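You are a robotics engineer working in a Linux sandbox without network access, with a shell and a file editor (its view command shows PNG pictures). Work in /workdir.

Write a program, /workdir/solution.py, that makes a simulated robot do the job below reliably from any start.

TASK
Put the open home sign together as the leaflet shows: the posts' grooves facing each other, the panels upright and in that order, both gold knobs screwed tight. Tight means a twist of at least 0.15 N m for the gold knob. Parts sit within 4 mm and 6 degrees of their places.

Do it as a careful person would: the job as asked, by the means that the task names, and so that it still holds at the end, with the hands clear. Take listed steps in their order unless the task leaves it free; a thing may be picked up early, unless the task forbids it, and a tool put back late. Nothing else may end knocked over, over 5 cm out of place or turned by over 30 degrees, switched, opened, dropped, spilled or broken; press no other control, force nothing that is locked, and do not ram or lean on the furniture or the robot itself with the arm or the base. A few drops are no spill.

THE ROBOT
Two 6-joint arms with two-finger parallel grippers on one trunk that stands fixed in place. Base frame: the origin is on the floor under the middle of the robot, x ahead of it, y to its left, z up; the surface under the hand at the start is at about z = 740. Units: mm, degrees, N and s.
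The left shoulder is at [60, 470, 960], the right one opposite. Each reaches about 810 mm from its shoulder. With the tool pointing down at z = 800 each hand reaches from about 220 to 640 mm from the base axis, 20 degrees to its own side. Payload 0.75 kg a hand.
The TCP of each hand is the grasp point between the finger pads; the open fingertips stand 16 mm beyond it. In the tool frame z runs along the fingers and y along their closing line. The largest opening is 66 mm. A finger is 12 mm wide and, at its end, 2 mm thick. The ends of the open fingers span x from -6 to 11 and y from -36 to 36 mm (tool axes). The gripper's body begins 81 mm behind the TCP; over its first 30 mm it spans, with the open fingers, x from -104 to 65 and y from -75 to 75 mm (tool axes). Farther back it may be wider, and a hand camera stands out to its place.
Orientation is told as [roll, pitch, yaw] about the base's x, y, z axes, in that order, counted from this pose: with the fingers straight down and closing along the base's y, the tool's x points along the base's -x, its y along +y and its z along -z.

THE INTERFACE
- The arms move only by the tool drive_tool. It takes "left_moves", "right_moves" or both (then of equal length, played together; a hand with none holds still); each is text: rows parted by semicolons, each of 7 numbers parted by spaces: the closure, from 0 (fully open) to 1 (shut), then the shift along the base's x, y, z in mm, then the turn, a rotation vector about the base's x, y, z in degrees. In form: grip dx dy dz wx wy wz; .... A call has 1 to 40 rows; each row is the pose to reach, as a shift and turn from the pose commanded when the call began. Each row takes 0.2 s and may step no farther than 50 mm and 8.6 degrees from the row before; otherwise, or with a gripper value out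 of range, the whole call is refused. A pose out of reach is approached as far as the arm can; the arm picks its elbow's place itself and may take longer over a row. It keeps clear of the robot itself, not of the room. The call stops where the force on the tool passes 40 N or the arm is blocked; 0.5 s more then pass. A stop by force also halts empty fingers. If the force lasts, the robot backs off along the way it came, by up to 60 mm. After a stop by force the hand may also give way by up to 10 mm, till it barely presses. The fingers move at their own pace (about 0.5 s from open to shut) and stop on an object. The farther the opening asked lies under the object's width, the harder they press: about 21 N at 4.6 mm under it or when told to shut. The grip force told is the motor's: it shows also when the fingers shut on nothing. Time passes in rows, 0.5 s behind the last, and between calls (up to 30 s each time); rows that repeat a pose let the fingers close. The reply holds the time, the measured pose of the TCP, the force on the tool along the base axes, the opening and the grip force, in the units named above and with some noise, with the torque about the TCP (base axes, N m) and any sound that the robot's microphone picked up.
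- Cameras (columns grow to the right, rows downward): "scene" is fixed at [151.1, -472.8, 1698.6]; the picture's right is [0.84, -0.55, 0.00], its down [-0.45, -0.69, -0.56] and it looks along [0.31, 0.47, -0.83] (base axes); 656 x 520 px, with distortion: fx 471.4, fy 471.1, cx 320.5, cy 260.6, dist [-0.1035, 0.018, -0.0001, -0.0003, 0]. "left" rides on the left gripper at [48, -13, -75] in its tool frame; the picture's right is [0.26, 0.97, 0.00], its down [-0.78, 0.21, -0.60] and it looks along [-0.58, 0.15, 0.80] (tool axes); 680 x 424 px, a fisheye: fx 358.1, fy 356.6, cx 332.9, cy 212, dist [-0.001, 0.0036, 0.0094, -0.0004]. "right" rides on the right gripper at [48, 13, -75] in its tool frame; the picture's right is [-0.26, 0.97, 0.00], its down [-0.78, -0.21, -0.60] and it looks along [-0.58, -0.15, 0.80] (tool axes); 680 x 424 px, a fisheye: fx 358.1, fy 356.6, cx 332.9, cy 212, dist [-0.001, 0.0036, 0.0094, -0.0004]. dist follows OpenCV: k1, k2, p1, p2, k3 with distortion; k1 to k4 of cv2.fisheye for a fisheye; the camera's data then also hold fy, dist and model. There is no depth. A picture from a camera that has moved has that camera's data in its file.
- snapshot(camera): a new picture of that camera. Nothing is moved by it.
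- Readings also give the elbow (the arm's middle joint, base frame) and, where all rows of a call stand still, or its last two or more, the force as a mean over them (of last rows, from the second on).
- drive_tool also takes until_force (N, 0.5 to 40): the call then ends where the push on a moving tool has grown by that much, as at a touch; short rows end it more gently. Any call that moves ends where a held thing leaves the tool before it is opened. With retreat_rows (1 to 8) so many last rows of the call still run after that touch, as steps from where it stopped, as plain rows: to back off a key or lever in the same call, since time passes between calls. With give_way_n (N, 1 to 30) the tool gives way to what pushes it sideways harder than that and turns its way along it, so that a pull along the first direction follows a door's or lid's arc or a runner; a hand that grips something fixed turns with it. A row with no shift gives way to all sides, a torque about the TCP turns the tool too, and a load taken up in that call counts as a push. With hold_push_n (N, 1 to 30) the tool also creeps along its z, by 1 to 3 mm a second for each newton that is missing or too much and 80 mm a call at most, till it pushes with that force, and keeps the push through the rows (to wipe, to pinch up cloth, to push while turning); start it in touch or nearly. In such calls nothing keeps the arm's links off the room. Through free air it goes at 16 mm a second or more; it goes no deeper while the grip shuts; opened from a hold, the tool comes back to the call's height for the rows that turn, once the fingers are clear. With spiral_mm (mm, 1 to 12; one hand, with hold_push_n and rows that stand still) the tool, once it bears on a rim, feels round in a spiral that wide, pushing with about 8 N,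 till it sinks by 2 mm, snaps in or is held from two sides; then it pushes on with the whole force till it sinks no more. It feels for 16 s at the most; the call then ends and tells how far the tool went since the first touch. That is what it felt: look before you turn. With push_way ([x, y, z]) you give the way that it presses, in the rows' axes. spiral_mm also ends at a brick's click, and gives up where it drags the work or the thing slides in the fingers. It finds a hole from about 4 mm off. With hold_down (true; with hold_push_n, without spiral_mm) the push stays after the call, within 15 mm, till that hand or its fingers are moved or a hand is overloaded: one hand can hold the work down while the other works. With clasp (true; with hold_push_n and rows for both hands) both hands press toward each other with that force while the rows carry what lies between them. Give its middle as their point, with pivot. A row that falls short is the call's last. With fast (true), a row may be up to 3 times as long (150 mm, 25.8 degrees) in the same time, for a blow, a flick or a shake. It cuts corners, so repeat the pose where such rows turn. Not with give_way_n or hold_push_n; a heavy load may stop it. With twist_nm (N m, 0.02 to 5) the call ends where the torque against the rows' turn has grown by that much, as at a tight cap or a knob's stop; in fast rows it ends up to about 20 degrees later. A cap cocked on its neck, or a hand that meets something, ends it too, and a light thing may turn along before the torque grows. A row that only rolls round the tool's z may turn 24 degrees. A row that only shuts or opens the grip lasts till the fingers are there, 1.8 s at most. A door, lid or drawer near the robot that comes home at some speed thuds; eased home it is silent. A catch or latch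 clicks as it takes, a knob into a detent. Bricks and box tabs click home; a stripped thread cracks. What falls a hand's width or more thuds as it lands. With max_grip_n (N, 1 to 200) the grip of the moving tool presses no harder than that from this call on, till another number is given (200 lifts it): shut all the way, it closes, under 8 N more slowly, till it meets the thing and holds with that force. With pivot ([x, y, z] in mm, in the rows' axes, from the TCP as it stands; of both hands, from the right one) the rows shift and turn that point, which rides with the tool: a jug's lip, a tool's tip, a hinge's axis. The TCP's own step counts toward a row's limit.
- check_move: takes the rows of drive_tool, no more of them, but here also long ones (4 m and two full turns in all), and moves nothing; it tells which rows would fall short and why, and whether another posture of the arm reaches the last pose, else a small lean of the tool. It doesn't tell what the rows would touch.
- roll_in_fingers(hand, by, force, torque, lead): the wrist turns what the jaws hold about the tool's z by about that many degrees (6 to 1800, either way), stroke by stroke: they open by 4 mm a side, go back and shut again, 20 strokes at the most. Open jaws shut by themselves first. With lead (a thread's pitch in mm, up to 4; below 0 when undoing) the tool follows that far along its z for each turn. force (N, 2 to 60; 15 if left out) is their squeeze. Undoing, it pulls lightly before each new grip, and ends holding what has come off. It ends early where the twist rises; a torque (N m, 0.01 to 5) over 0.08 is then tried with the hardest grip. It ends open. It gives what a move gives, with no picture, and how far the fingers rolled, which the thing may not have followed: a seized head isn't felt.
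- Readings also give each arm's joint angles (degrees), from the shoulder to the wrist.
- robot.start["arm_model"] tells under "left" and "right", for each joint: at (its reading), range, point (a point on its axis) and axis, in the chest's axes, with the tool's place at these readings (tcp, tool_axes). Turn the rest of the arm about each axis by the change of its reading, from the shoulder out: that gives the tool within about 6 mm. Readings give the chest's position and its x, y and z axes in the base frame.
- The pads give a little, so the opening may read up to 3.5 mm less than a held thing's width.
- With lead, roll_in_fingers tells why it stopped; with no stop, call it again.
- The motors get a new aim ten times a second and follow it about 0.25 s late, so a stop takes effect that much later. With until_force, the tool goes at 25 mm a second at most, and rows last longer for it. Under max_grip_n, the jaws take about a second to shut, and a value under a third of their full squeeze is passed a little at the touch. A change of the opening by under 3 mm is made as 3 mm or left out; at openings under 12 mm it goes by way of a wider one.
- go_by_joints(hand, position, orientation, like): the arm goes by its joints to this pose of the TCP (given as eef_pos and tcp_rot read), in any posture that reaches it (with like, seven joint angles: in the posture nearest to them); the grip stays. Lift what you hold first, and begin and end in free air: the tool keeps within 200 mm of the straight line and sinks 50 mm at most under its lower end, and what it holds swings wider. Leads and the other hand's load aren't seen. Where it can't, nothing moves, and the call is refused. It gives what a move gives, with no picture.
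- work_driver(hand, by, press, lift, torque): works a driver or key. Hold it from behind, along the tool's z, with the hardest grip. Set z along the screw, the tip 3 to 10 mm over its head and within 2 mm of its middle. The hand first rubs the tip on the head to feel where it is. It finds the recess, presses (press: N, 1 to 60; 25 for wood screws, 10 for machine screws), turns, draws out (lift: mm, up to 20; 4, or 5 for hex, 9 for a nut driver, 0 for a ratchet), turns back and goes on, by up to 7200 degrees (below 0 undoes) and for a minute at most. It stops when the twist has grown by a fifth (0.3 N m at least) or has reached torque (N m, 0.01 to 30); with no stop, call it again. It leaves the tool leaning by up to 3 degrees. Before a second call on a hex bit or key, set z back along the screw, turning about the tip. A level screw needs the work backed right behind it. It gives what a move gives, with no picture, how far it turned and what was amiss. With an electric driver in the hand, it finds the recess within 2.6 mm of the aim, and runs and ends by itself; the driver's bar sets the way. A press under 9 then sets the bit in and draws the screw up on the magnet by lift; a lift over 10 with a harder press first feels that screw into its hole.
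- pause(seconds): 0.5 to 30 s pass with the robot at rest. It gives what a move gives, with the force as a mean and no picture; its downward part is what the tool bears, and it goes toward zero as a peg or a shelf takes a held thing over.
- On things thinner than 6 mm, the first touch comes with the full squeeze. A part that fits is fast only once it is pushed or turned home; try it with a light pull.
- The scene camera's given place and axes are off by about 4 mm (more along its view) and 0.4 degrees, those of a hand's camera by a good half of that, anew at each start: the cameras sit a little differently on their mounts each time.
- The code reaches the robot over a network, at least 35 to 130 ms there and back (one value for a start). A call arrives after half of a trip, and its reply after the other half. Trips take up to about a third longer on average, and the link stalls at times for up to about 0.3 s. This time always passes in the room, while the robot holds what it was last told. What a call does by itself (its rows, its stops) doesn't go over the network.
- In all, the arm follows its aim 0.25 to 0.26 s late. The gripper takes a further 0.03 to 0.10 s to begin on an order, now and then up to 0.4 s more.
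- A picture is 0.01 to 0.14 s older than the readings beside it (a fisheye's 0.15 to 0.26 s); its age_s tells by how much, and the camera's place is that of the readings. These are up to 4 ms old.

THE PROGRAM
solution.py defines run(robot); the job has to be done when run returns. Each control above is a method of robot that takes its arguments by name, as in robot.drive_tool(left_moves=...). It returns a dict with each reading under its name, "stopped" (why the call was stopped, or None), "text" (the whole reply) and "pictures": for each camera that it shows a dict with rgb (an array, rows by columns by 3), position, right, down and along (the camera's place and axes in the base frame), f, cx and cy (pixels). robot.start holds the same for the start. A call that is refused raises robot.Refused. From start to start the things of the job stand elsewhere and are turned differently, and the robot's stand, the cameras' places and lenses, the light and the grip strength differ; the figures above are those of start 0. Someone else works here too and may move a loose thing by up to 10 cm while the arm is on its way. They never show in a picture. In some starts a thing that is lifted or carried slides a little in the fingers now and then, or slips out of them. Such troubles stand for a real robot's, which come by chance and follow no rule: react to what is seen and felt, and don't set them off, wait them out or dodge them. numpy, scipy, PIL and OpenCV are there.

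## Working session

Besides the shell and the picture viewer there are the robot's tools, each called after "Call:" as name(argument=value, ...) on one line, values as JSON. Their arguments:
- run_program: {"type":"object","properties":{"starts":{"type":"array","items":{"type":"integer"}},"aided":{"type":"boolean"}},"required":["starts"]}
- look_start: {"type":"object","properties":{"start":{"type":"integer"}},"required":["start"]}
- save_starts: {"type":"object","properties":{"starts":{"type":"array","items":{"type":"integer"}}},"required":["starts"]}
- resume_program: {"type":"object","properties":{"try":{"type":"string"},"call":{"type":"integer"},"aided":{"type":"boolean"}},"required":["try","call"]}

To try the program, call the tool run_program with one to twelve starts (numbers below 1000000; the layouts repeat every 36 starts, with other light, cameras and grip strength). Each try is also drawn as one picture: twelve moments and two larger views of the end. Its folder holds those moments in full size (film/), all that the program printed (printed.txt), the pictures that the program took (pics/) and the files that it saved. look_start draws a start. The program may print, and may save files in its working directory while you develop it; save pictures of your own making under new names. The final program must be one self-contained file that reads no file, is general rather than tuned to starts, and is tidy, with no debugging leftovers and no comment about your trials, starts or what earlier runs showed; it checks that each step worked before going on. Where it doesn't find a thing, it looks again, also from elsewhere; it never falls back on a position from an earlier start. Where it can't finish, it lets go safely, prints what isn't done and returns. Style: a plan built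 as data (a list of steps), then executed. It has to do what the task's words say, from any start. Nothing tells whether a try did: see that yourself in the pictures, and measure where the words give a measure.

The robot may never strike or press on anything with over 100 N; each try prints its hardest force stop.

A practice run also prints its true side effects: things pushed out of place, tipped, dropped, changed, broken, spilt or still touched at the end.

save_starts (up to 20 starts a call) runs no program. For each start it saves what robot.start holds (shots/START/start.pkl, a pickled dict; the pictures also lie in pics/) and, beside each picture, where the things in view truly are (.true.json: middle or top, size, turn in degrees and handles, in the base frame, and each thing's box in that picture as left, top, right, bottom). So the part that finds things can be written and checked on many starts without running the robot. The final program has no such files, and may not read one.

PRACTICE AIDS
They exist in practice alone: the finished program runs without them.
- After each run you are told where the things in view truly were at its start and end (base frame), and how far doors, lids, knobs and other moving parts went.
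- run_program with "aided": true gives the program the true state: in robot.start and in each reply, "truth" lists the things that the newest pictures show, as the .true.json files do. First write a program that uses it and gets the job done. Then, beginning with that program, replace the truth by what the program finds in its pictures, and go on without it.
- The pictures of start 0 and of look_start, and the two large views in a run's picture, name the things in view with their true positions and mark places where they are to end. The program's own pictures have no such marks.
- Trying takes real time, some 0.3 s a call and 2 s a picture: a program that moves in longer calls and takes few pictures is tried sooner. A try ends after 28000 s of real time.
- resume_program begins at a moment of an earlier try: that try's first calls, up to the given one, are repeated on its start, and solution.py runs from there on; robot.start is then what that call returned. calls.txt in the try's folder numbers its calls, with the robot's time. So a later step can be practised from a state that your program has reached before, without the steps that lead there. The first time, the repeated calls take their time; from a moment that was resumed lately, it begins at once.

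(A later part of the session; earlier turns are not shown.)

```bash
cd /workdir; cat src/d_belief.py src/e_vision.py
```

```text
# ---------------------------------------------------------------- what is believed about the scene

class Belief:
    """The joint covariance of all estimated poses and errors."""

    def __init__(self):
        self.cov = np.zeros((0, 0))
        self.nodes = []

    def add(self, node, spread):
        n = len(self.cov)
        self.cov = np.pad(self.cov, (0, len(spread)))
        self.cov[n:, n:] = np.diag(np.square(spread))
        self.nodes.append(node)
        return slice(n, n + len(spread))

    def widen(self, part, spread):
        self.cov[part, part] += np.diag(np.square(spread))

    def fade(self, part, kept, spread):
        """Keeps that share of what is known about the part, and fills up towards spread."""
        self.cov[part, :] *= kept
        self.cov[:, part] *= kept
        self.widen(part, spread * np.sqrt(1 - kept ** 2))

    def root(self):
        """A matrix whose product with its transpose is the covariance."""
        scale = np.sqrt(np.maximum(np.diag(self.cov), 0)) + 1e-9
        values, vectors = np.linalg.eigh(self.cov / np.outer(scale, scale))
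        keep = values > 1e-9
        return scale[:, None] * vectors[:, keep] * np.sqrt(values[keep])

    def values(self):
        return [node.value.copy() for node in self.nodes]

    def restore(self, values, change=None):
        for node, value in zip(self.nodes, values):
            node.value = value.copy()
            if change is not None:
                node.absorb(change[node.part])


class Numbers:
    """Some plain numbers that are estimated."""

    def __init__(self, belief, spread):
        self.value, self.part = np.zeros(len(spread)), belief.add(self, spread)

    def absorb(self, change):
        self.value = self.value + change


class Node:
    """A frame whose pose in its parent's frame is estimated."""

    def __init__(self, belief, parent, value, spread):
        self.belief, self.parent, self.value = belief, parent, value
        self.part = belief.add(self, spread)

    @property
    def pose(self):
        return self.value if self.parent is None else self.parent.pose @ self.value

    @property
    def place(self):
        return self.pose[:3, 3]

    def twists(self):
        """How the frame moves with each estimated quantity."""
        out = np.zeros((6, len(self.belief.cov))) if self.parent is None else self.parent.twists()
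        out[:, self.part] += adjoint(self.pose)
        return out

    def absorb(self, change):
        self.value = self.value @ frame(change[:3], turn(change[3:]))

    def hang_on(self, parent):
        """Lets the frame ride with another one from now on, where it is."""
        pose, twists = self.pose, self.twists()
        if parent is not None:
            twists = twists - parent.twists()
        change = np.eye(len(self.belief.cov))
        change[self.part] = np.linalg.solve(adjoint(pose), twists)
        self.belief.cov = change @ self.belief.cov @ change.T
        self.parent, self.value = parent, pose if parent is None else inverse(parent.pose) @ pose

    def put(self, parent, value, spread):
        self.parent, self.value = parent, value
        self.belief.fade(self.part, 0.0, spread)

    def loosen(self, spread, own=np.eye(4)):
        """Allows for a motion of unknown size, along the axes of a frame that rides with this one."""
        motion = adjoint(own) * spread
        self.belief.cov[self.part, self.part] += motion @ motion.T

    def slopes(self, other, points):
        """How these points of the frame move against the other frame with each estimated quantity."""
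        twists = self.twists() - other.twists()
        return np.vstack([twists[:3] + np.cross(twists[3:].T, point).T for point in carry(self.pose, points)])

    def expect(self, other, own, spread):
        """Takes in that the frame own, which rides with this one, lies in the other as far as spread is finite."""
        miss, known, cov = inverse(self.pose @ own) @ other.pose, np.isfinite(spread), self.belief.cov
        rows = np.linalg.solve(adjoint(self.pose @ own), self.twists() - other.twists())[known]
        gain = cov @ rows.T @ np.linalg.inv(rows @ cov @ rows.T + np.diag(np.square(spread[known])))
        self.belief.restore(self.belief.values(), gain @ np.r_[miss[:3, 3], turn_vector(miss[:3, :3])][known])
        self.belief.cov = cov - gain @ rows @ cov


def spread(shift, degrees):
    return np.r_[np.broadcast_to(shift, 3), np.broadcast_to(degrees, 3) * DEG].astype(float)


class Thing(Node):
    """A part, or something else on the table. Its parent is what holds it."""

    def __init__(self, belief, name, kind):
        super().__init__(belief, None, np.eye(4), np.zeros(6))
        self.name, self.kind, self.solids = name, kind, SHAPES[kind]
        self.hull = HULLS[kind]
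        self.known = False

    def __repr__(self):
        return self.name


# ---------------------------------------------------------------- pictures

# Mean and deviation of log(green / red), log(blue / green) and log(green), counted from the table's.
PAINTS = {
    TABLE: [((0.0, 0.0, -0.05), (0.05, 0.04, 0.3)), ((-0.06, 0.0, -0.55), (0.05, 0.04, 0.3))],
    WHITE: [((-0.245, -0.005, 0.15), (0.045, 0.045, 0.27))],
    DARK: [((-0.235, 0.02, -1.1), (0.055, 0.055, 0.33))],
    WOOD: [((-0.42, -0.29, -0.25), (0.06, 0.07, 0.33))],
    GOLD: [((-0.42, -0.48, -0.15), (0.07, 0.14, 0.35))],
    RED: [((-1.0, -0.02, -0.9), (0.25, 0.08, 0.35))],
    BLUE: [((-0.12, 0.32, -1.0), (0.13, 0.1, 0.35))],
    BRASS: [((-0.17, -0.3, -0.4), (0.1, 0.11, 0.4))],
}
ALIKE = {WOOD: (WOOD, GOLD), GOLD: (GOLD, WOOD, BRASS), BRASS: (BRASS, GOLD, WOOD), STEEL: (DARK,), ROBOT: (DARK,),
         PAPER: (WHITE,)}
CONTRAST = np.array([[0.33, 0.34, 0.33], [-1.5, 1.5, 0.0], [0.0, -1.2, 1.2]], np.float32)


def sample(image, spots):
    """Bilinear values at an array of (column, row) spots, 0 outside the picture."""
    points = spots.reshape(-1, 2).astype(np.float32)
    count = len(points)
    points = np.pad(points, ((0, -count % 512 or 512 * (count == 0)), (0, 0))).reshape(-1, 512, 2)
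    values = cv2.remap(image, points, None, cv2.INTER_LINEAR)
    return values.reshape((-1,) + image.shape[2:])[:count].reshape(spots.shape[:-1] + image.shape[2:])


class Camera(Node):
    def __init__(self, belief, name, data, parent, mount, doubt):
        super().__init__(belief, parent, mount, doubt)
        self.name, self.lens, self.size = name, data, np.array(data["rgb"].shape[1::-1])
        self.table_tone = np.array([0.24, 0.0, 5.0], np.float32)

    def project(self, points):
        x, y, z = np.moveaxis(carry(inverse(self.pose), points), -1, 0)
        lens, k = self.lens, self.lens["dist"]
        if lens["model"] == "fisheye":
            radius = np.hypot(x, y) + 1e-9
            angle = np.arctan2(radius, z)
            a = np.minimum(angle, 1.3) ** 2
            scale = angle * (1 + a * (k[0] + a * (k[1] + a * (k[2] + a * k[3])))) / radius
            x, y = x * scale, y * scale
        else:
            x, y = x / np.maximum(z, 1), y / np.maximum(z, 1)
            a = np.minimum(x * x + y * y, 1.5)
            scale = 1 + a * (k[0] + a * (k[1] + a * k[4]))
            x, y = (x * scale + 2 * k[2] * x * y + k[3] * (a + 2 * x * x),
                    y * scale + 2 * k[3] * x * y + k[2] * (a + 2 * y * y))
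        return np.stack([lens["f"] * x + lens["cx"], lens["fy"] * y + lens["cy"]], -1)

    def inside(self, spots, border):
        return ((spots > border) & (spots < self.size - 1 - border)).all(-1)

    def spots(self, points):
        """Spots of the points, and how these move with the points."""
        spots = self.project(points)
        return spots, np.stack([(self.project(points + 0.01 * axis) - spots) / 0.01 for axis in np.eye(3)], -1)


class Picture:
    """A picture, and for each paint how likely each pixel is to show it."""

    def __init__(self, camera, rgb):
        self.camera, self.rgb = camera, rgb
        rgb = np.asarray(rgb, np.float32)
        logs = np.log(cv2.GaussianBlur(rgb, (0, 0), 0.7) + 8)
        tone = np.dstack([logs[..., 1] - logs[..., 0], logs[..., 2] - logs[..., 1], logs[..., 1]])
        teal = (tone[..., 0] > 0.13) & (tone[..., 0] < 0.6) & (np.abs(tone[..., 1]) < 0.16) & (tone[..., 2] > 4.1)
        if teal.mean() > 0.02:
            camera.table_tone = np.median(tone[teal], 0)
        tone -= camera.table_tone
        odds = np.zeros((len(PAINTS),) + rgb.shape[:2], np.float32)
        for paint, modes in PAINTS.items():
            for mean, deviation in modes:
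                distance = np.square((tone - np.float32(mean)) / np.float32(deviation)).sum(2)
                odds[paint] += (1 + distance / 8) ** -5.5 / np.float32(np.prod(deviation) * len(modes))
        self.odds = odds / (odds.sum(0) + 0.3)
        self.contrast = cv2.GaussianBlur(rgb, (0, 0), 0.6) @ CONTRAST.T * np.exp(5 - camera.table_tone[2])
        self.maps = {}

    def chance(self, paint, blur=0):
        if (paint, blur) not in self.maps:
            plain = self.odds[list(ALIKE.get(paint, (paint,)))].sum(0)
            self.maps[paint, blur] = cv2.GaussianBlur(plain, (0, 0), blur) if blur else plain
        return self.maps[paint, blur]


def camera_pose(data):
    axes = np.column_stack([data["right"], data["down"], data["along"]])
    return frame(data["position"], turn(turn_vector(axes)))


def cast(origin, rays, bodies):
    """Distance, paint, normal and owner of the first of the (owner, pose, solids) that each ray meets."""
    depth, normal = np.full(len(rays), np.inf), np.zeros((len(rays), 3))
    paint, owner = np.full(len(rays), ROOM), np.full(len(rays), None)
    for body, pose, solids in bodies:
        own_origin, own_rays = carry(inverse(pose), origin), rays @ pose[:3, :3]
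        for solid in solids:
            reach, facing = solid.hits(own_origin, own_rays)
            nearer = reach < depth
            depth[nearer], paint[nearer], owner[nearer] = reach[nearer], solid.paint, body
            normal[nearer] = facing[nearer] @ pose[:3, :3].T
    return depth, paint, normal, owner


class Outline:
    """Points along the edges of some things that a camera should see, with the paints beside them."""

    SPACING = 4.0

    def __init__(self, camera, things, bodies):
        self.camera, self.things = camera, things
        eye, focal = camera.place, camera.lens["f"]
        found = [self.edge_points(k, n, solid, thing.pose, eye, focal)
                 for k, thing in enumerate(things) for n, solid in enumerate(thing.solids) if len(solid.edges)]
        self.owner, self.own, self.local, self.along, self.outward, self.group = (np.concatenate(a) for a in zip(*found))
        points, along = self.points(), self.directions(self.along)
        rays, distance = unit(points - eye), np.linalg.norm(points - eye, axis=1)
        aside = unit(np.cross(rays, along))
        aside *= np.where((aside * self.directions(self.outward)).sum(1) < 0, -1, 1)[:, None]
        offsets = np.array([-0.05, -1.6, 1.6, 5.0, -5.0]) / focal
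        fans = unit(rays + offsets[:, None, None] * aside)
        depth, paint, normal, _ = (a.reshape((len(offsets), -1) + a.shape[1:])
                                   for a in cast(eye, fans.reshape(-1, 3), bodies))
        crease = (paint[1] == paint[2]) & (paint[1] != BRASS) & ((normal[1] * normal[2]).sum(1) < 0.8)
        keep = camera.inside(camera.project(points), 5) & (np.abs(depth[0] - distance) < 1.2)
        keep &= (paint[1] == self.own) & (paint[0] == self.own) & (crease | (paint[1] != paint[2]))
        keep &= ~((paint == ROBOT) & (depth < distance + 25)).any(0)
        keep &= ~(crease & np.isin(paint[3:], (STEEL, TABLE)).any(0) & (self.own == WHITE))
        keep &= (paint[2] != STEEL) & ~((paint[2] == ROBOT) & (self.own == DARK))
        keep &= ~((self.own == DARK) & (self.local[:, 2] < 0.5))
        keep &= ~((self.own == WHITE) & np.isin(paint[2:4], (PAPER, ROOM)).any(0))
        self.beside, self.crease, self.aside = paint[2], crease, aside
        for name in ("owner", "own", "local", "along", "group", "beside", "crease", "aside"):
            setattr(self, name, getattr(self, name)[keep])

    def edge_points(self, owner, number, solid, pose, eye, focal):
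        eye = carry(inverse(pose), eye)
        start, end, first, second = solid.edges.transpose(1, 0, 2)
        ray = unit((start + end) / 2 - eye)
        facing = np.array([(first * ray).sum(1), (second * ray).sum(1)]) < 0
        sharp = (first * second).sum(1) < 0.5
        shown = (facing[0] != facing[1]) | (sharp & facing[0])
        seen_length = np.linalg.norm(unit(end - eye) - unit(start - eye), axis=1) * focal * shown
        ends = np.cumsum(seen_length)
        spacing = self.SPACING if ends[-1] > 200 else self.SPACING / 2
        marks = np.arange(spacing / 2, ends[-1], spacing)
        k = np.searchsorted(ends, marks)
        share = 1 - (ends[k] - marks) / seen_length[k]
        long_edge = seen_length[k] > 15
        clear = ~long_edge | (np.minimum(share, 1 - share) * seen_length[k] > 2.5)
        k, share, long_edge = k[clear], share[clear], long_edge[clear]
        outward = np.where((facing[0] & facing[1])[:, None], first - second, first + second)
        side = (np.arctan2(outward[k, 1], outward[k, 0]) // (np.pi / 2)).astype(int) + 990
        return (np.full(len(k), owner), np.full(len(k), solid.paint), start[k] + share[:, None] * (end - start)[k],
                unit(end - start)[k], outward[k], (owner * 10 + number) * 1000 + np.where(long_edge, k, side))

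    def poses(self):
        return np.array([thing.pose for thing in self.things])[self.owner]

    def directions(self, local):
        return np.einsum("nij,nj->ni", self.poses()[:, :3, :3], local)

    def points(self):
        return self.directions(self.local) + self.poses()[:, :3, 3]

    def linearise(self):
        """Spots, outward normals, pixels per mm, and the spots' motion with each estimated quantity."""
        points = self.points()
        spots, slopes = self.camera.spots(points)
        along = unit(np.einsum("nij,nj->ni", slopes, self.directions(self.along)))
        normals = along[:, ::-1] * (1, -1)
        normals *= np.sign(np.einsum("ni,nij,nj->n", normals, slopes, self.aside))[:, None]
        lever = np.concatenate([slopes, np.cross(points[:, None], slopes)], 2)
        camera = self.camera.twists()
        motion = np.zeros((len(points), 2, camera.shape[1]))
        for k, thing in enumerate(self.things):
            motion[self.owner == k] = lever[self.owner == k] @ (thing.twists() - camera)
        return spots, normals, np.linalg.norm(slopes, axis=2).mean(1), motion

    def weights(self, scale):
        """Inverse variance of each point's offset; the points of one edge share a part of their error."""
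        _, group, members = np.unique(self.group, return_inverse=True, return_counts=True)
        shared = (0.25 ** 2 + (0.15 * scale) ** 2) * np.where(self.crease | (self.own == BRASS), 3, 1)
        return 1 / (0.4 ** 2 + members[group] / 2 * shared)

    def information(self, root):
        """What a picture of the outline would tell, in units of root."""
        _, normals, scale, motion = self.linearise()
        rows = np.einsum("ni,nij->nj", normals, motion) @ root
        return rows.T @ (rows * (self.weights(scale) * np.where(self.crease, 0.2, 0.7))[:, None])

    def search(self, picture, root, random):
        """The guess, in units of root, that lays the outline best on the borders of its paints."""
        spots, normals, _, motion = self.linearise()
        border = np.flatnonzero(~self.crease & (self.own != STEEL))
        border = border[::len(border) // 350 + 1]
        if len(border) < 8:
            return np.zeros(root.shape[1])
        spots, normals, paints = spots[border], normals[border], self.own[border]
        ways, extent, basis = np.linalg.svd((motion[border] @ root).reshape(-1, root.shape[1]), full_matrices=False)
        count = int(np.clip((extent / np.sqrt(len(border)) > 0.5).sum(), 1, 10))
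        ways = (ways[:, :count] * extent[:count]).T.reshape(count, -1)
        mean, cov = np.zeros(count), np.eye(count) * 1.5
        for _ in range(8):
            width = np.sqrt(np.trace(ways.T[::7] @ cov @ ways[:, ::7]) / len(ways.T[::7]))
            if width < 0.7:
                break
            blur = 6 if width > 14 else 3 if width > 4 else 1.5
            guesses = np.vstack([mean, random.multivariate_normal(mean, cov, 1500 if width > 8 else 400)])
            there = spots + (guesses @ ways).reshape(len(guesses), -1, 2)
            score = -0.15 * np.square(guesses).sum(1)
            for paint in np.unique(paints):
                mine, chance = paints == paint, picture.chance(paint, blur)
                step = normals[mine] * blur
                inner, outer = there[:, mine] - step, there[:, mine] + step
                score += ((sample(chance, inner) - sample(chance, outer)) * self.camera.inside(outer, 0)).sum(1)
            best = guesses[np.argsort(-score)[:25]]
            mean, cov = best[:8].mean(0), np.cov(best.T).reshape(count, count) * 0.8 + cov * 0.08
        return basis[:count].T @ mean

    def measure(self, picture, spots, normals, width):
        """Offset along the normals of the edge that suits each point best, and how clear it is."""
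        reach = np.ceil(min(2.5 * width.max(), 14) + 3)
        steps = np.arange(-reach, reach + 0.1, 0.5)
        lines = spots[:, None] + steps[None, :, None] * normals[:, None]
        along = normals[:, None, ::-1] * (1, -1)
        profile = sum(sample(picture.contrast, lines + along * k) for k in (-1.3, 0, 1.3)) / 3
        strength = np.zeros(lines.shape[:2])
        strength[:, 1:-1] = np.linalg.norm(profile[:, 2:] - profile[:, :-2], axis=2)
        suits = np.ones(lines.shape[:2])
        for paint in np.unique(self.own):
            mine = self.own == paint
            chance = sample(picture.chance(paint), lines[mine])
            inner, outer = np.roll(chance, 3, 1), np.roll(chance, -4, 1)
            if paint == STEEL:
                rising = np.gradient(profile[mine, :, 0], axis=1) > 0
                suits[mine] = np.where(rising, 1.0, 0.01)
            else:
                suits[mine] = (0.03 + inner) * (0.08 + np.where(self.crease[mine, None], outer, 1 - outer))
        peak = (strength >= np.roll(strength, 1, 1)) & (strength > np.roll(strength, -1, 1)) & (strength > 2.2)
        peak &= self.camera.inside(lines, 1.5) & (np.abs(steps) < reach - 2)
        clarity = np.minimum(strength / 9, 1) * np.minimum(suits * 2, 1) * peak
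        score = clarity * strength ** 0.3 * np.exp(-0.5 * (steps / width[:, None]) ** 2)
        k = np.clip(score.argmax(1), 1, len(steps) - 2)
        rows = np.arange(len(k))
        before, here, after = strength[rows, k - 1], strength[rows, k], strength[rows, k + 1]
        fine = np.clip(0.5 * (before - after) / (before - 2 * here + after - 1e-6), -0.5, 0.5)
        return steps[k] + 0.5 * fine, clarity[rows, k]


Match = namedtuple("Match", "points share")


def match(belief, picture, things, bodies, random):
    """Fits the belief to a picture. Gives the new covariance and how well each thing's outline agrees."""
    start, root = belief.values(), belief.root()
    outline = Outline(picture.camera, things, bodies())
    if len(outline.own) < 6:
        return belief.cov, {thing: Match(0, 0.0) for thing in things}
    guess = outline.search(picture, root, random)
    information = np.eye(len(guess))
    for round_, limit in enumerate([4.0, 3.0, 2.2, 1.6, 1.2, 1.0, 1.0]):
        belief.restore(start, root @ guess)
        if round_ in (0, 2, 5):
            outline = Outline(picture.camera, things, bodies())
            if len(outline.own) < 6:
                return belief.cov, {thing: Match(0, 0.0) for thing in things}
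        spots, normals, scale, motion = outline.linearise()
        rows = np.einsum("ni,nij->nj", normals, motion) @ root
        width = np.minimum(np.sqrt(np.square(rows).sum(1) + 1 + (0.3 * scale) ** 2), limit * (1 + 0.2 * scale))
        offset, clarity = outline.measure(picture, spots, normals, width)
        weight = clarity * outline.weights(scale)
        step = np.zeros(len(guess))
        for _ in range(4):
            miss = (offset - rows @ step) / width
            trust = weight / (1 + (miss / 0.9) ** 2) ** 2
            information = np.eye(len(guess)) + rows.T @ (rows * trust[:, None])
            step = np.linalg.solve(information, rows.T @ (trust * offset) - guess)
        guess = guess + step
    belief.restore(start, root @ guess)
    outline.miss, outline.clarity = offset - rows @ step, clarity
    picture.outline = outline
    agrees = (np.abs(outline.miss) < 1.0 + 0.35 * scale) & (clarity > 0.25)
    result = {}
    for k, thing in enumerate(things):
        mine = (outline.owner == k) & ~outline.crease
        result[thing] = Match(int(mine.sum()), float(agrees[mine].mean()) if mine.any() else 0.0)
    return root @ np.linalg.solve(information, root.T), result
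```

```bash
cd /workdir; cat src/f_arm.py src/g_cell.py
```

```text
# ---------------------------------------------------------------- moving an arm

class Arm(Node):
    """An arm. As a node it is the tool's true pose: the readings, corrected by their estimated errors.

    The joints rest off their command by their sag and by friction against the way they came.
    Moves allow for both, and what is left over corrects the arm's idea of its own command.
    """

    PLAY = spread(0.35, 0.06)
    SAG = np.array([0, 0.145, 0.11, 0, 0, 0]) * DEG
    FRICTION = np.array([0.125, 0.25, 0.3, 0.15, 0.19, 0.12]) * DEG
    FRICTION_BY_LOAD = np.array([0, 0.065, 0, 0, 0, 0]) * DEG
    USUAL_LOAD = np.array([0, 6.5, 3.4, 0, 0, 0])
    STRETCH = 596.0

    def __init__(self, cell, side):
        belief, start = cell.belief, cell.robot.start
        super().__init__(belief, None, np.eye(4), self.PLAY)
        self.cell, self.side, self.link = cell, side, Linkage(start, side)
        self.base = Node(belief, None, frame(self.link.shoulder), spread(2.5, 0.22))
        self.offsets = Numbers(belief, np.array([1.3, 0.7, 1.0, 3.0, 1.5, 3.5]) * DEG)
        self.flex = Numbers(belief, np.array([0, 0.05, 0.25, 0.5, 0.5, 0]) * DEG)
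        reading, picture = pose_from_reading(start, side), start["pictures"][side]
        self.camera = Camera(belief, side, picture, self, inverse(reading) @ camera_pose(picture),
                             spread((1.9, 1.9, 3.2), 0.25))
        self.q = self.link.joints(reading)
        self.opening = start[side + "_gripper_width"]
        self.closure = 1 - min(self.opening / FULL_OPENING, 1)
        self.held = None
        self.lose_command()

    def __repr__(self):
        return self.side + " arm"

    @property
    def other(self):
        return self.cell.arms[SIDES[self.side == "left"]]

    def errors(self, q):
        return self.offsets.value + self.flex.value * (self.link.load(q) - self.USUAL_LOAD)

    def links(self, q):
        """True frames of the upper arm, the forearm and the tool at these readings."""
        stand = self.base.value @ frame(-self.link.shoulder)
        upper, fore, _, tool = self.link.links(q + self.errors(q))
        return stand @ upper, stand @ fore, stand @ tool @ self.value

    @property
    def pose(self):
        return self.links(self.q)[2]

    def twists(self):
        points, lines = self.link.axes(self.q + self.errors(self.q))
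        joints = np.vstack([np.cross(points, lines).T, lines.T])
        out = self.base.twists()
        out[:, self.offsets.part] = joints
        out[:, self.flex.part] = joints * (self.link.load(self.q) - self.USUAL_LOAD)
        out[:, self.part] = adjoint(self.pose)
        return out

    def unbent(self, poses):
        return frame(self.link.shoulder) @ inverse(self.base.value) @ poses @ inverse(self.value)

    def joints(self, pose):
        """The readings at which the tool truly has this pose."""
        q = self.link.joints(self.unbent(pose))
        return q - self.errors(q - self.offsets.value)

    def reaches(self, poses, spare=0.0):
        """Whether the poses are in reach, with so many mm to spare."""
        poses = self.unbent(poses)
        return (self.link.span(poses) < self.STRETCH - spare) & self.link.allows(
            self.link.joints(poses) - self.offsets.value, spare * 0.25 * DEG)

    def bodies(self, q=None):
        upper, fore, tool = self.links(self.q if q is None else q)
        return [(self, upper, UPPER_ARM), (self, fore, FOREARM), (self, tool, HAND)] + [
            (self, tool @ frame((0, sign * self.opening / 2, 0)), FINGERS[sign]) for sign in (1, -1)]

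    def read(self, reply):
        q = self.link.joints(pose_from_reading(reply, self.side))
        kept = np.exp(-np.abs(q - self.q) @ (500, 500, 400, 200, 200, 100) / 300)
        self.value = moved(np.eye(4), gap(np.eye(4), self.value) * kept)
        self.belief.fade(self.part, kept, self.PLAY)
        self.loosen(spread(0.02, 0.01))
        self.q, self.opening = q, reply[self.side + "_gripper_width"]

    def lag(self, q, way):
        load = self.link.load(q)
        return way * (self.FRICTION + self.FRICTION_BY_LOAD * np.abs(load)) - self.SAG * load

    def lose_command(self):
        self.command = self.q + self.lag(self.q, 0)
        self.command_doubt = np.full(6, 30.0)

    def send(self, commands, closures=None, **options):
        """Plays joint commands as rows of drive_tool. Gives why the robot stopped, if it did."""
        closures = np.broadcast_to(self.closure if closures is None else closures, len(commands))
        done = 0
        while done < len(commands):
            origin, rows = self.link.pose(self.command), []
            for command, closure in zip(commands[done:done + 40], closures[done:]):
                step = gap(origin, self.link.pose(command)) / spread(1, 1)
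                if size(step[3:]) > 150:
                    break
                rows.append(" ".join(f"{number:.4f}" for number in (closure, *step)))
            done += len(rows)
            reply = self.cell.call("drive_tool", **{self.side + "_moves": ";".join(rows)}, **options)
            self.command, self.closure = np.array(commands[done - 1]), closures[done - 1]
            stop = reply["stopped"] or ("out of reach" in reply["text"] and "out of reach")
            if stop:
                self.lose_command()
                return stop
        return None

    def spaced(self, path, pace):
        """Joint rows along a path, about pace mm apart, starting and ending gently."""
        path = np.vstack([np.linspace(a, b, 9)[:-1] for a, b in zip(path, path[1:])] + [path[-1]])
        poses = [self.link.pose(q) for q in path]
        steps = [gap(a, b) for a, b in zip(poses, poses[1:])]
        along = np.cumsum([0] + [max(size(step[:3]) / pace, size(step[3:]) / (min(pace / 5, 6) * DEG), 1e-6)
                                 for step in steps])
        count = int(np.ceil(along[-1])) + 2
        marks = np.cumsum(np.minimum(np.minimum(np.arange(count) + 1, count - np.arange(count)), 2.5))
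        return np.array([np.interp(marks / marks[-1] * along[-1], along, column) for column in path.T]).T

    def follow(self, path, pace=36.0, free=True):
        """Goes along joint readings. In free air, where it ends up tells where the command lies."""
        start, way, turned_at, commands = self.q, np.zeros(6), self.q, []
        for q in self.spaced([start, *path], pace):
            moving = np.abs(q - turned_at) > 0.04 * DEG
            way, turned_at = np.where(moving, np.sign(q - turned_at), way), np.where(moving, q, turned_at)
            commands.append(q + self.lag(q, way))
        goal = path[-1]
        stop = self.send(commands + [commands[-1]] * 2 + [goal + self.lag(goal, 0)] * free)
        if stop:
            raise Trouble(f"the {self} stopped: {stop}")
        if free:
            gain = np.abs(way) * self.command_doubt / (self.command_doubt + 1)
            self.command = self.command + gain * (self.q - goal)
            self.command_doubt = self.command_doubt * (1 - gain) + 0.1

    def line(self, goal):
        """Joint readings along the straight way to a pose."""
        start = self.pose
        step = gap(start, goal)
        count = int(max(size(step[:3]) / 12, size(step[3:]) / (4 * DEG))) + 1
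        return [self.joints(moved(start, step * k / count)) for k in range(1, count + 1)]

    def slide(self, goal, pace=12.0, free=True):
        if not self.reaches(goal, -7):
            raise Trouble(f"the {self} can't reach that far")
        self.follow(self.line(goal), pace, free)

    def miss(self, goal, points):
        """How far these points of the tool lie from where the goal has them; height counts less."""
        return np.linalg.norm((carry(goal, points) - carry(self.pose, points)) * (1, 1, 0.3), axis=1).max()

    def aim(self, goal, points=(PAD,), tolerance=0.8):
        """Corrects till the points are in place. The joints move in small jerks, so it may take some goes."""
        for attempt in range(12):
            if self.miss(goal, points) < tolerance * (1 + attempt / 10):
                return
            self.slide(goal, 6.0)

    def grip(self, opening):
        self.send([self.command] * 3, 1 - opening / FULL_OPENING)


# ---------------------------------------------------------------- ways through free air

class Room:
    """Tells how far an arm, with what it holds, keeps from everything else."""

    def __init__(self, arm, ignore=(), opening=None, loaded=True):
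        self.arm, cell = arm, arm.cell
        half = (arm.opening if opening is None else opening) / 2
        tool = [ARM_SKINS[2]] + [FINGER_SKINS[sign] + (0, sign * half, 0) for sign in (1, -1)]
        if arm.held and loaded:
            tool.append(carry(arm.held.value, SKINS[arm.held.kind]))
        self.skins = ARM_SKINS[0], ARM_SKINS[1], np.vstack(tool)
        self.obstacles = [(inverse(thing.pose), thing.hull, 25.0 * (thing.kind == "leaflet"))
                          for thing in cell.known() if thing is not arm.held and thing not in ignore]
        self.obstacles.append((np.eye(4), DECK, 8.0))
        if arm.other not in ignore:
            self.obstacles += [(inverse(pose), solid, 15.0) for _, pose, solids in arm.other.bodies() for solid in solids]
        self.middles = np.array([carry(inverse(into), solid.middle) for into, solid, _ in self.obstacles])
        self.radii = np.array([solid.radius + extra for _, solid, extra in self.obstacles])
        self.floor = -np.inf if "table" in ignore else TABLE_Z

    def clearance(self, q, enough=40.0):
        least = enough
        for pose, own in zip(self.arm.links(q), self.skins):
            points = carry(pose, own)
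            low, high = points.min(0), points.max(0)
            least = min(least, low[2] - self.floor)
            apart = np.linalg.norm(self.middles - np.clip(self.middles, low, high), axis=1) - self.radii
            for k in np.flatnonzero(apart < least):
                into, solid, extra = self.obstacles[k]
                least = min(least, solid.distance(carry(into, points)).min() - extra)
        return least

    def passes(self, start, end, margin):
        """Whether the way keeps the margin; next to its ends it may keep as little as these do."""
        length = np.abs(end - start) @ (550, 550, 450, 250, 250, 120)
        shares = np.linspace(0, 1, int(length / 18) + 3)[1:-1]
        first, last = self.clearance(start, margin), self.clearance(end, margin)
        needed = np.minimum(margin, np.minimum(first + 0.1 * shares * length, last + 0.1 * (1 - shares) * length)) - 1
        return all(self.clearance(start + (end - start) * shares[k], margin) > needed[k]
                   for k in np.argsort(np.abs(shares - 0.5)))

    def retreats(self, q):
        """Postures higher up and drawn in from this one."""
        pose, out = self.arm.links(q)[2], np.array([np.cos(q[0]), np.sin(q[0]), 0])
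        poses = np.array([shifted(pose, UP * up - out * back) for up, back in
                          [(50, 0), (120, 0), (120, 70), (220, 40), (200, 150), (300, 150), (20, 90), (280, 280)]])
        return [q] + [self.arm.joints(pose) for pose in poses[self.arm.reaches(poses)]]

    def route(self, goal, margin=22.0):
        """Joint readings to pass on the way to the goal, or None."""
        start, checked = self.arm.q, {}

        def passes(a, b):
            key = a.tobytes() + b.tobytes()
            if key not in checked:
                checked[key] = self.clearance(b, margin) > min(margin, self.clearance(goal)) - 1 and self.passes(a, b, margin)
            return checked[key]

        def length(way):
            return sum(size((b - a) * (5, 5, 4, 2, 2, 1)) for a, b in zip(way, way[1:]))

        leaving, coming = self.retreats(start), self.retreats(goal)
        ways = [[start, a, b, goal] for a in leaving for b in coming]
        ways += [[start, a, np.r_[a[:5], b[5]], b, goal] for a in leaving[1:] for b in coming]
        ways += [[start, a, np.r_[b[:5], a[5]], b, goal] for a in leaving for b in coming[1:]]
        for way in sorted(ways, key=length):
            legs = [(a, b) for a, b in zip(way, way[1:]) if a is not b]
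            if all(passes(a, b) for a, b in legs[:1] + legs[:0:-1]):
                return [b for _, b in legs]
        return None


# ---------------------------------------------------------------- the robot and its table

PARTS = {"leaflet": "leaflet", "stand": "stand", "block": "block", "foot": "foot", "rail": "rail",
         "first knob": "knob", "second knob": "knob", "first post": "post", "second post": "post",
         **{name: name for name in PANELS}}


class Cell:
    """The robot, the things before it, and the looking that keeps their poses up to date."""

    def __init__(self, robot):
        self.robot, self.belief, self.random = robot, Belief(), np.random.default_rng(0)
        self.arms = {side: Arm(self, side) for side in SIDES}
        data = robot.start["pictures"]["scene"]
        self.scene = Camera(self.belief, "scene", data, None, camera_pose(data), spread((3.5, 3.5, 5), 0.42))
        self.things = {name: Thing(self.belief, name, kind) for name, kind in PARTS.items()}
        self.table = None

    def __getitem__(self, name):
        return self.things[name]

    def known(self):
        return [thing for thing in self.things.values() if thing.known]

    def outlined(self):
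        return [thing for thing in self.known() if thing.kind != "leaflet"]

    def family(self, thing):
        return [thing] + [other for other in self.known() if other.parent is thing]

    def bodies(self):
        bodies = [(thing, thing.pose, thing.solids) for thing in self.known()]
        bodies += [body for arm in self.arms.values() for body in arm.bodies()] + [(None, np.eye(4), [DECK])]
        return bodies + [(None, np.eye(4), [self.table])] * (self.table is not None)

    def call(self, name, **arguments):
        reply = getattr(self.robot, name)(**arguments)
        for arm in self.arms.values():
            arm.read(reply)
        return reply

    # ------------------------------------------------------------ moving

    def go(self, arm, pose):
        """Takes the tool to a pose by a clear way; the other arm makes room if it has to."""
        goal = arm.joints(pose)
        room = Room(arm)
        way = room.route(goal) if room.clearance(goal) > 2 else None
        if way is None and not arm.other.held and not self.parked(arm.other):
            self.park(arm.other)
            return self.go(arm, pose)
        way = way or room.route(goal, 8.0)
        if way is None:
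            raise Trouble(f"no clear way for the {arm}")
        arm.follow(way, 24.0 if arm.held else 36.0)

    def parking(self, arm, heading=20):
        heading = heading * DEG * np.sign(arm.link.shoulder[1])
        return frame(arm.link.shoulder + about_z(heading) @ (220, 0, 90), about_z(heading) @ TOOL_DOWN)

    def parked(self, arm):
        return arm.q[0] * np.sign(arm.link.shoulder[1]) > 10 * DEG and arm.place[2] > 1020

    def park(self, arm, heading=20):
        room, goal = Room(arm), arm.joints(self.parking(arm, heading))
        way = room.route(goal) or room.route(goal, 5.0)
        if way is None:
            raise Trouble(f"no clear way back for the {arm}")
        arm.follow(way)

    # ------------------------------------------------------------ looking

    def snapshot(self, camera):
        self.call("pause", seconds=0.5)
        return Picture(camera, self.robot.snapshot(camera=camera.name)["pictures"][camera.name]["rgb"])

    def fit(self, picture, things):
        """Takes in a picture, but for things that aren't where they were believed. Gives both lists."""
        start, astray = self.belief.values(), []
        for _ in range(4):
            if not things:
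                break
            cov, matches = match(self.belief, picture, things, self.bodies, self.random)
            misfits = [thing for thing in things if matches[thing].points >= 8 and matches[thing].share < 0.45]
            if not misfits:
                self.belief.cov = cov
                return [thing for thing in things if matches[thing].points >= 8 and matches[thing].share > 0.6], astray
            self.belief.restore(start)
            astray, things = astray + misfits, [thing for thing in things if thing not in misfits]
        return [], astray

    def look(self, camera):
        """Takes a picture, looks in it for what was moved or is missing, and gives the things it confirms."""
        picture = self.snapshot(camera)
        if camera is self.scene:
            find_table(self, picture)
        seen, astray = self.fit(picture, self.outlined())
        if seen or camera is self.scene:
            for thing in self.things.values():
                if thing.parent is None and (thing in astray or not thing.known) and find(self, picture, thing):
                    seen += self.family(thing)
        return seen

    def viewpoints(self, arm, focus):
        """Tool poses in reach from which the hand's camera looks at the focus, past the fingers."""
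        count, mount = 700, arm.camera.value
        bearings, dips = self.random.uniform(0, 2 * np.pi, count), self.random.uniform(15, 80, count) * DEG
        distances, aims = self.random.uniform(150, 420, count), self.random.uniform(36, 56, count) * DEG
        poses = []
        for bearing, dip, distance, aim in zip(bearings, dips, distances, aims):
            sight = about_z(bearing) @ about_y(dip)[:, 0]
            axes = about_z(bearing) @ about_y(dip + aim - np.pi / 2) @ TOOL_DOWN
            poses.append(frame(focus - sight * distance - axes @ mount[:3, 3], axes))
        poses = np.array(poses)
        return poses[arm.reaches(poses, 15) & (np.linalg.norm((poses[:, :3, 3] - arm.link.shoulder)[:, :2], axis=1) > 230)]

    def take_view(self, arm, focus, wanted, margin=30.0):
        """Looks at the focus from where a picture will tell most about the wanted quantities."""
        room, here, things = Room(arm), arm.q, self.outlined()
        cov = self.belief.cov.copy()
        self.belief.fade(arm.part, 0.0, arm.PLAY)
        root, self.belief.cov = self.belief.root(), cov
        wanted, views = wanted @ root, []
        for pose in self.viewpoints(arm, focus):
            q = arm.joints(pose)
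            if len(views) < 30 and room.clearance(q, margin + 1) > margin:
                arm.q = q
                outline = Outline(arm.camera, things, self.bodies())
                information = np.eye(root.shape[1]) + (outline.information(root) if len(outline.own) > 5 else 0)
                arm.q = here
                doubt = np.sqrt(np.trace(wanted @ np.linalg.solve(information, wanted.T)))
                views.append((doubt * (1 + 0.03 * np.abs(q - here).sum()), q))
        for _, q in sorted(views, key=lambda view: view[0])[:5]:
            way = room.route(q)
            if way:
                arm.follow(way)
                return self.look(arm.camera)
        return []

    def doubt(self, wanted):
        return np.sqrt(np.einsum("ij,jk,ik->i", wanted, self.belief.cov, wanted).max())
```

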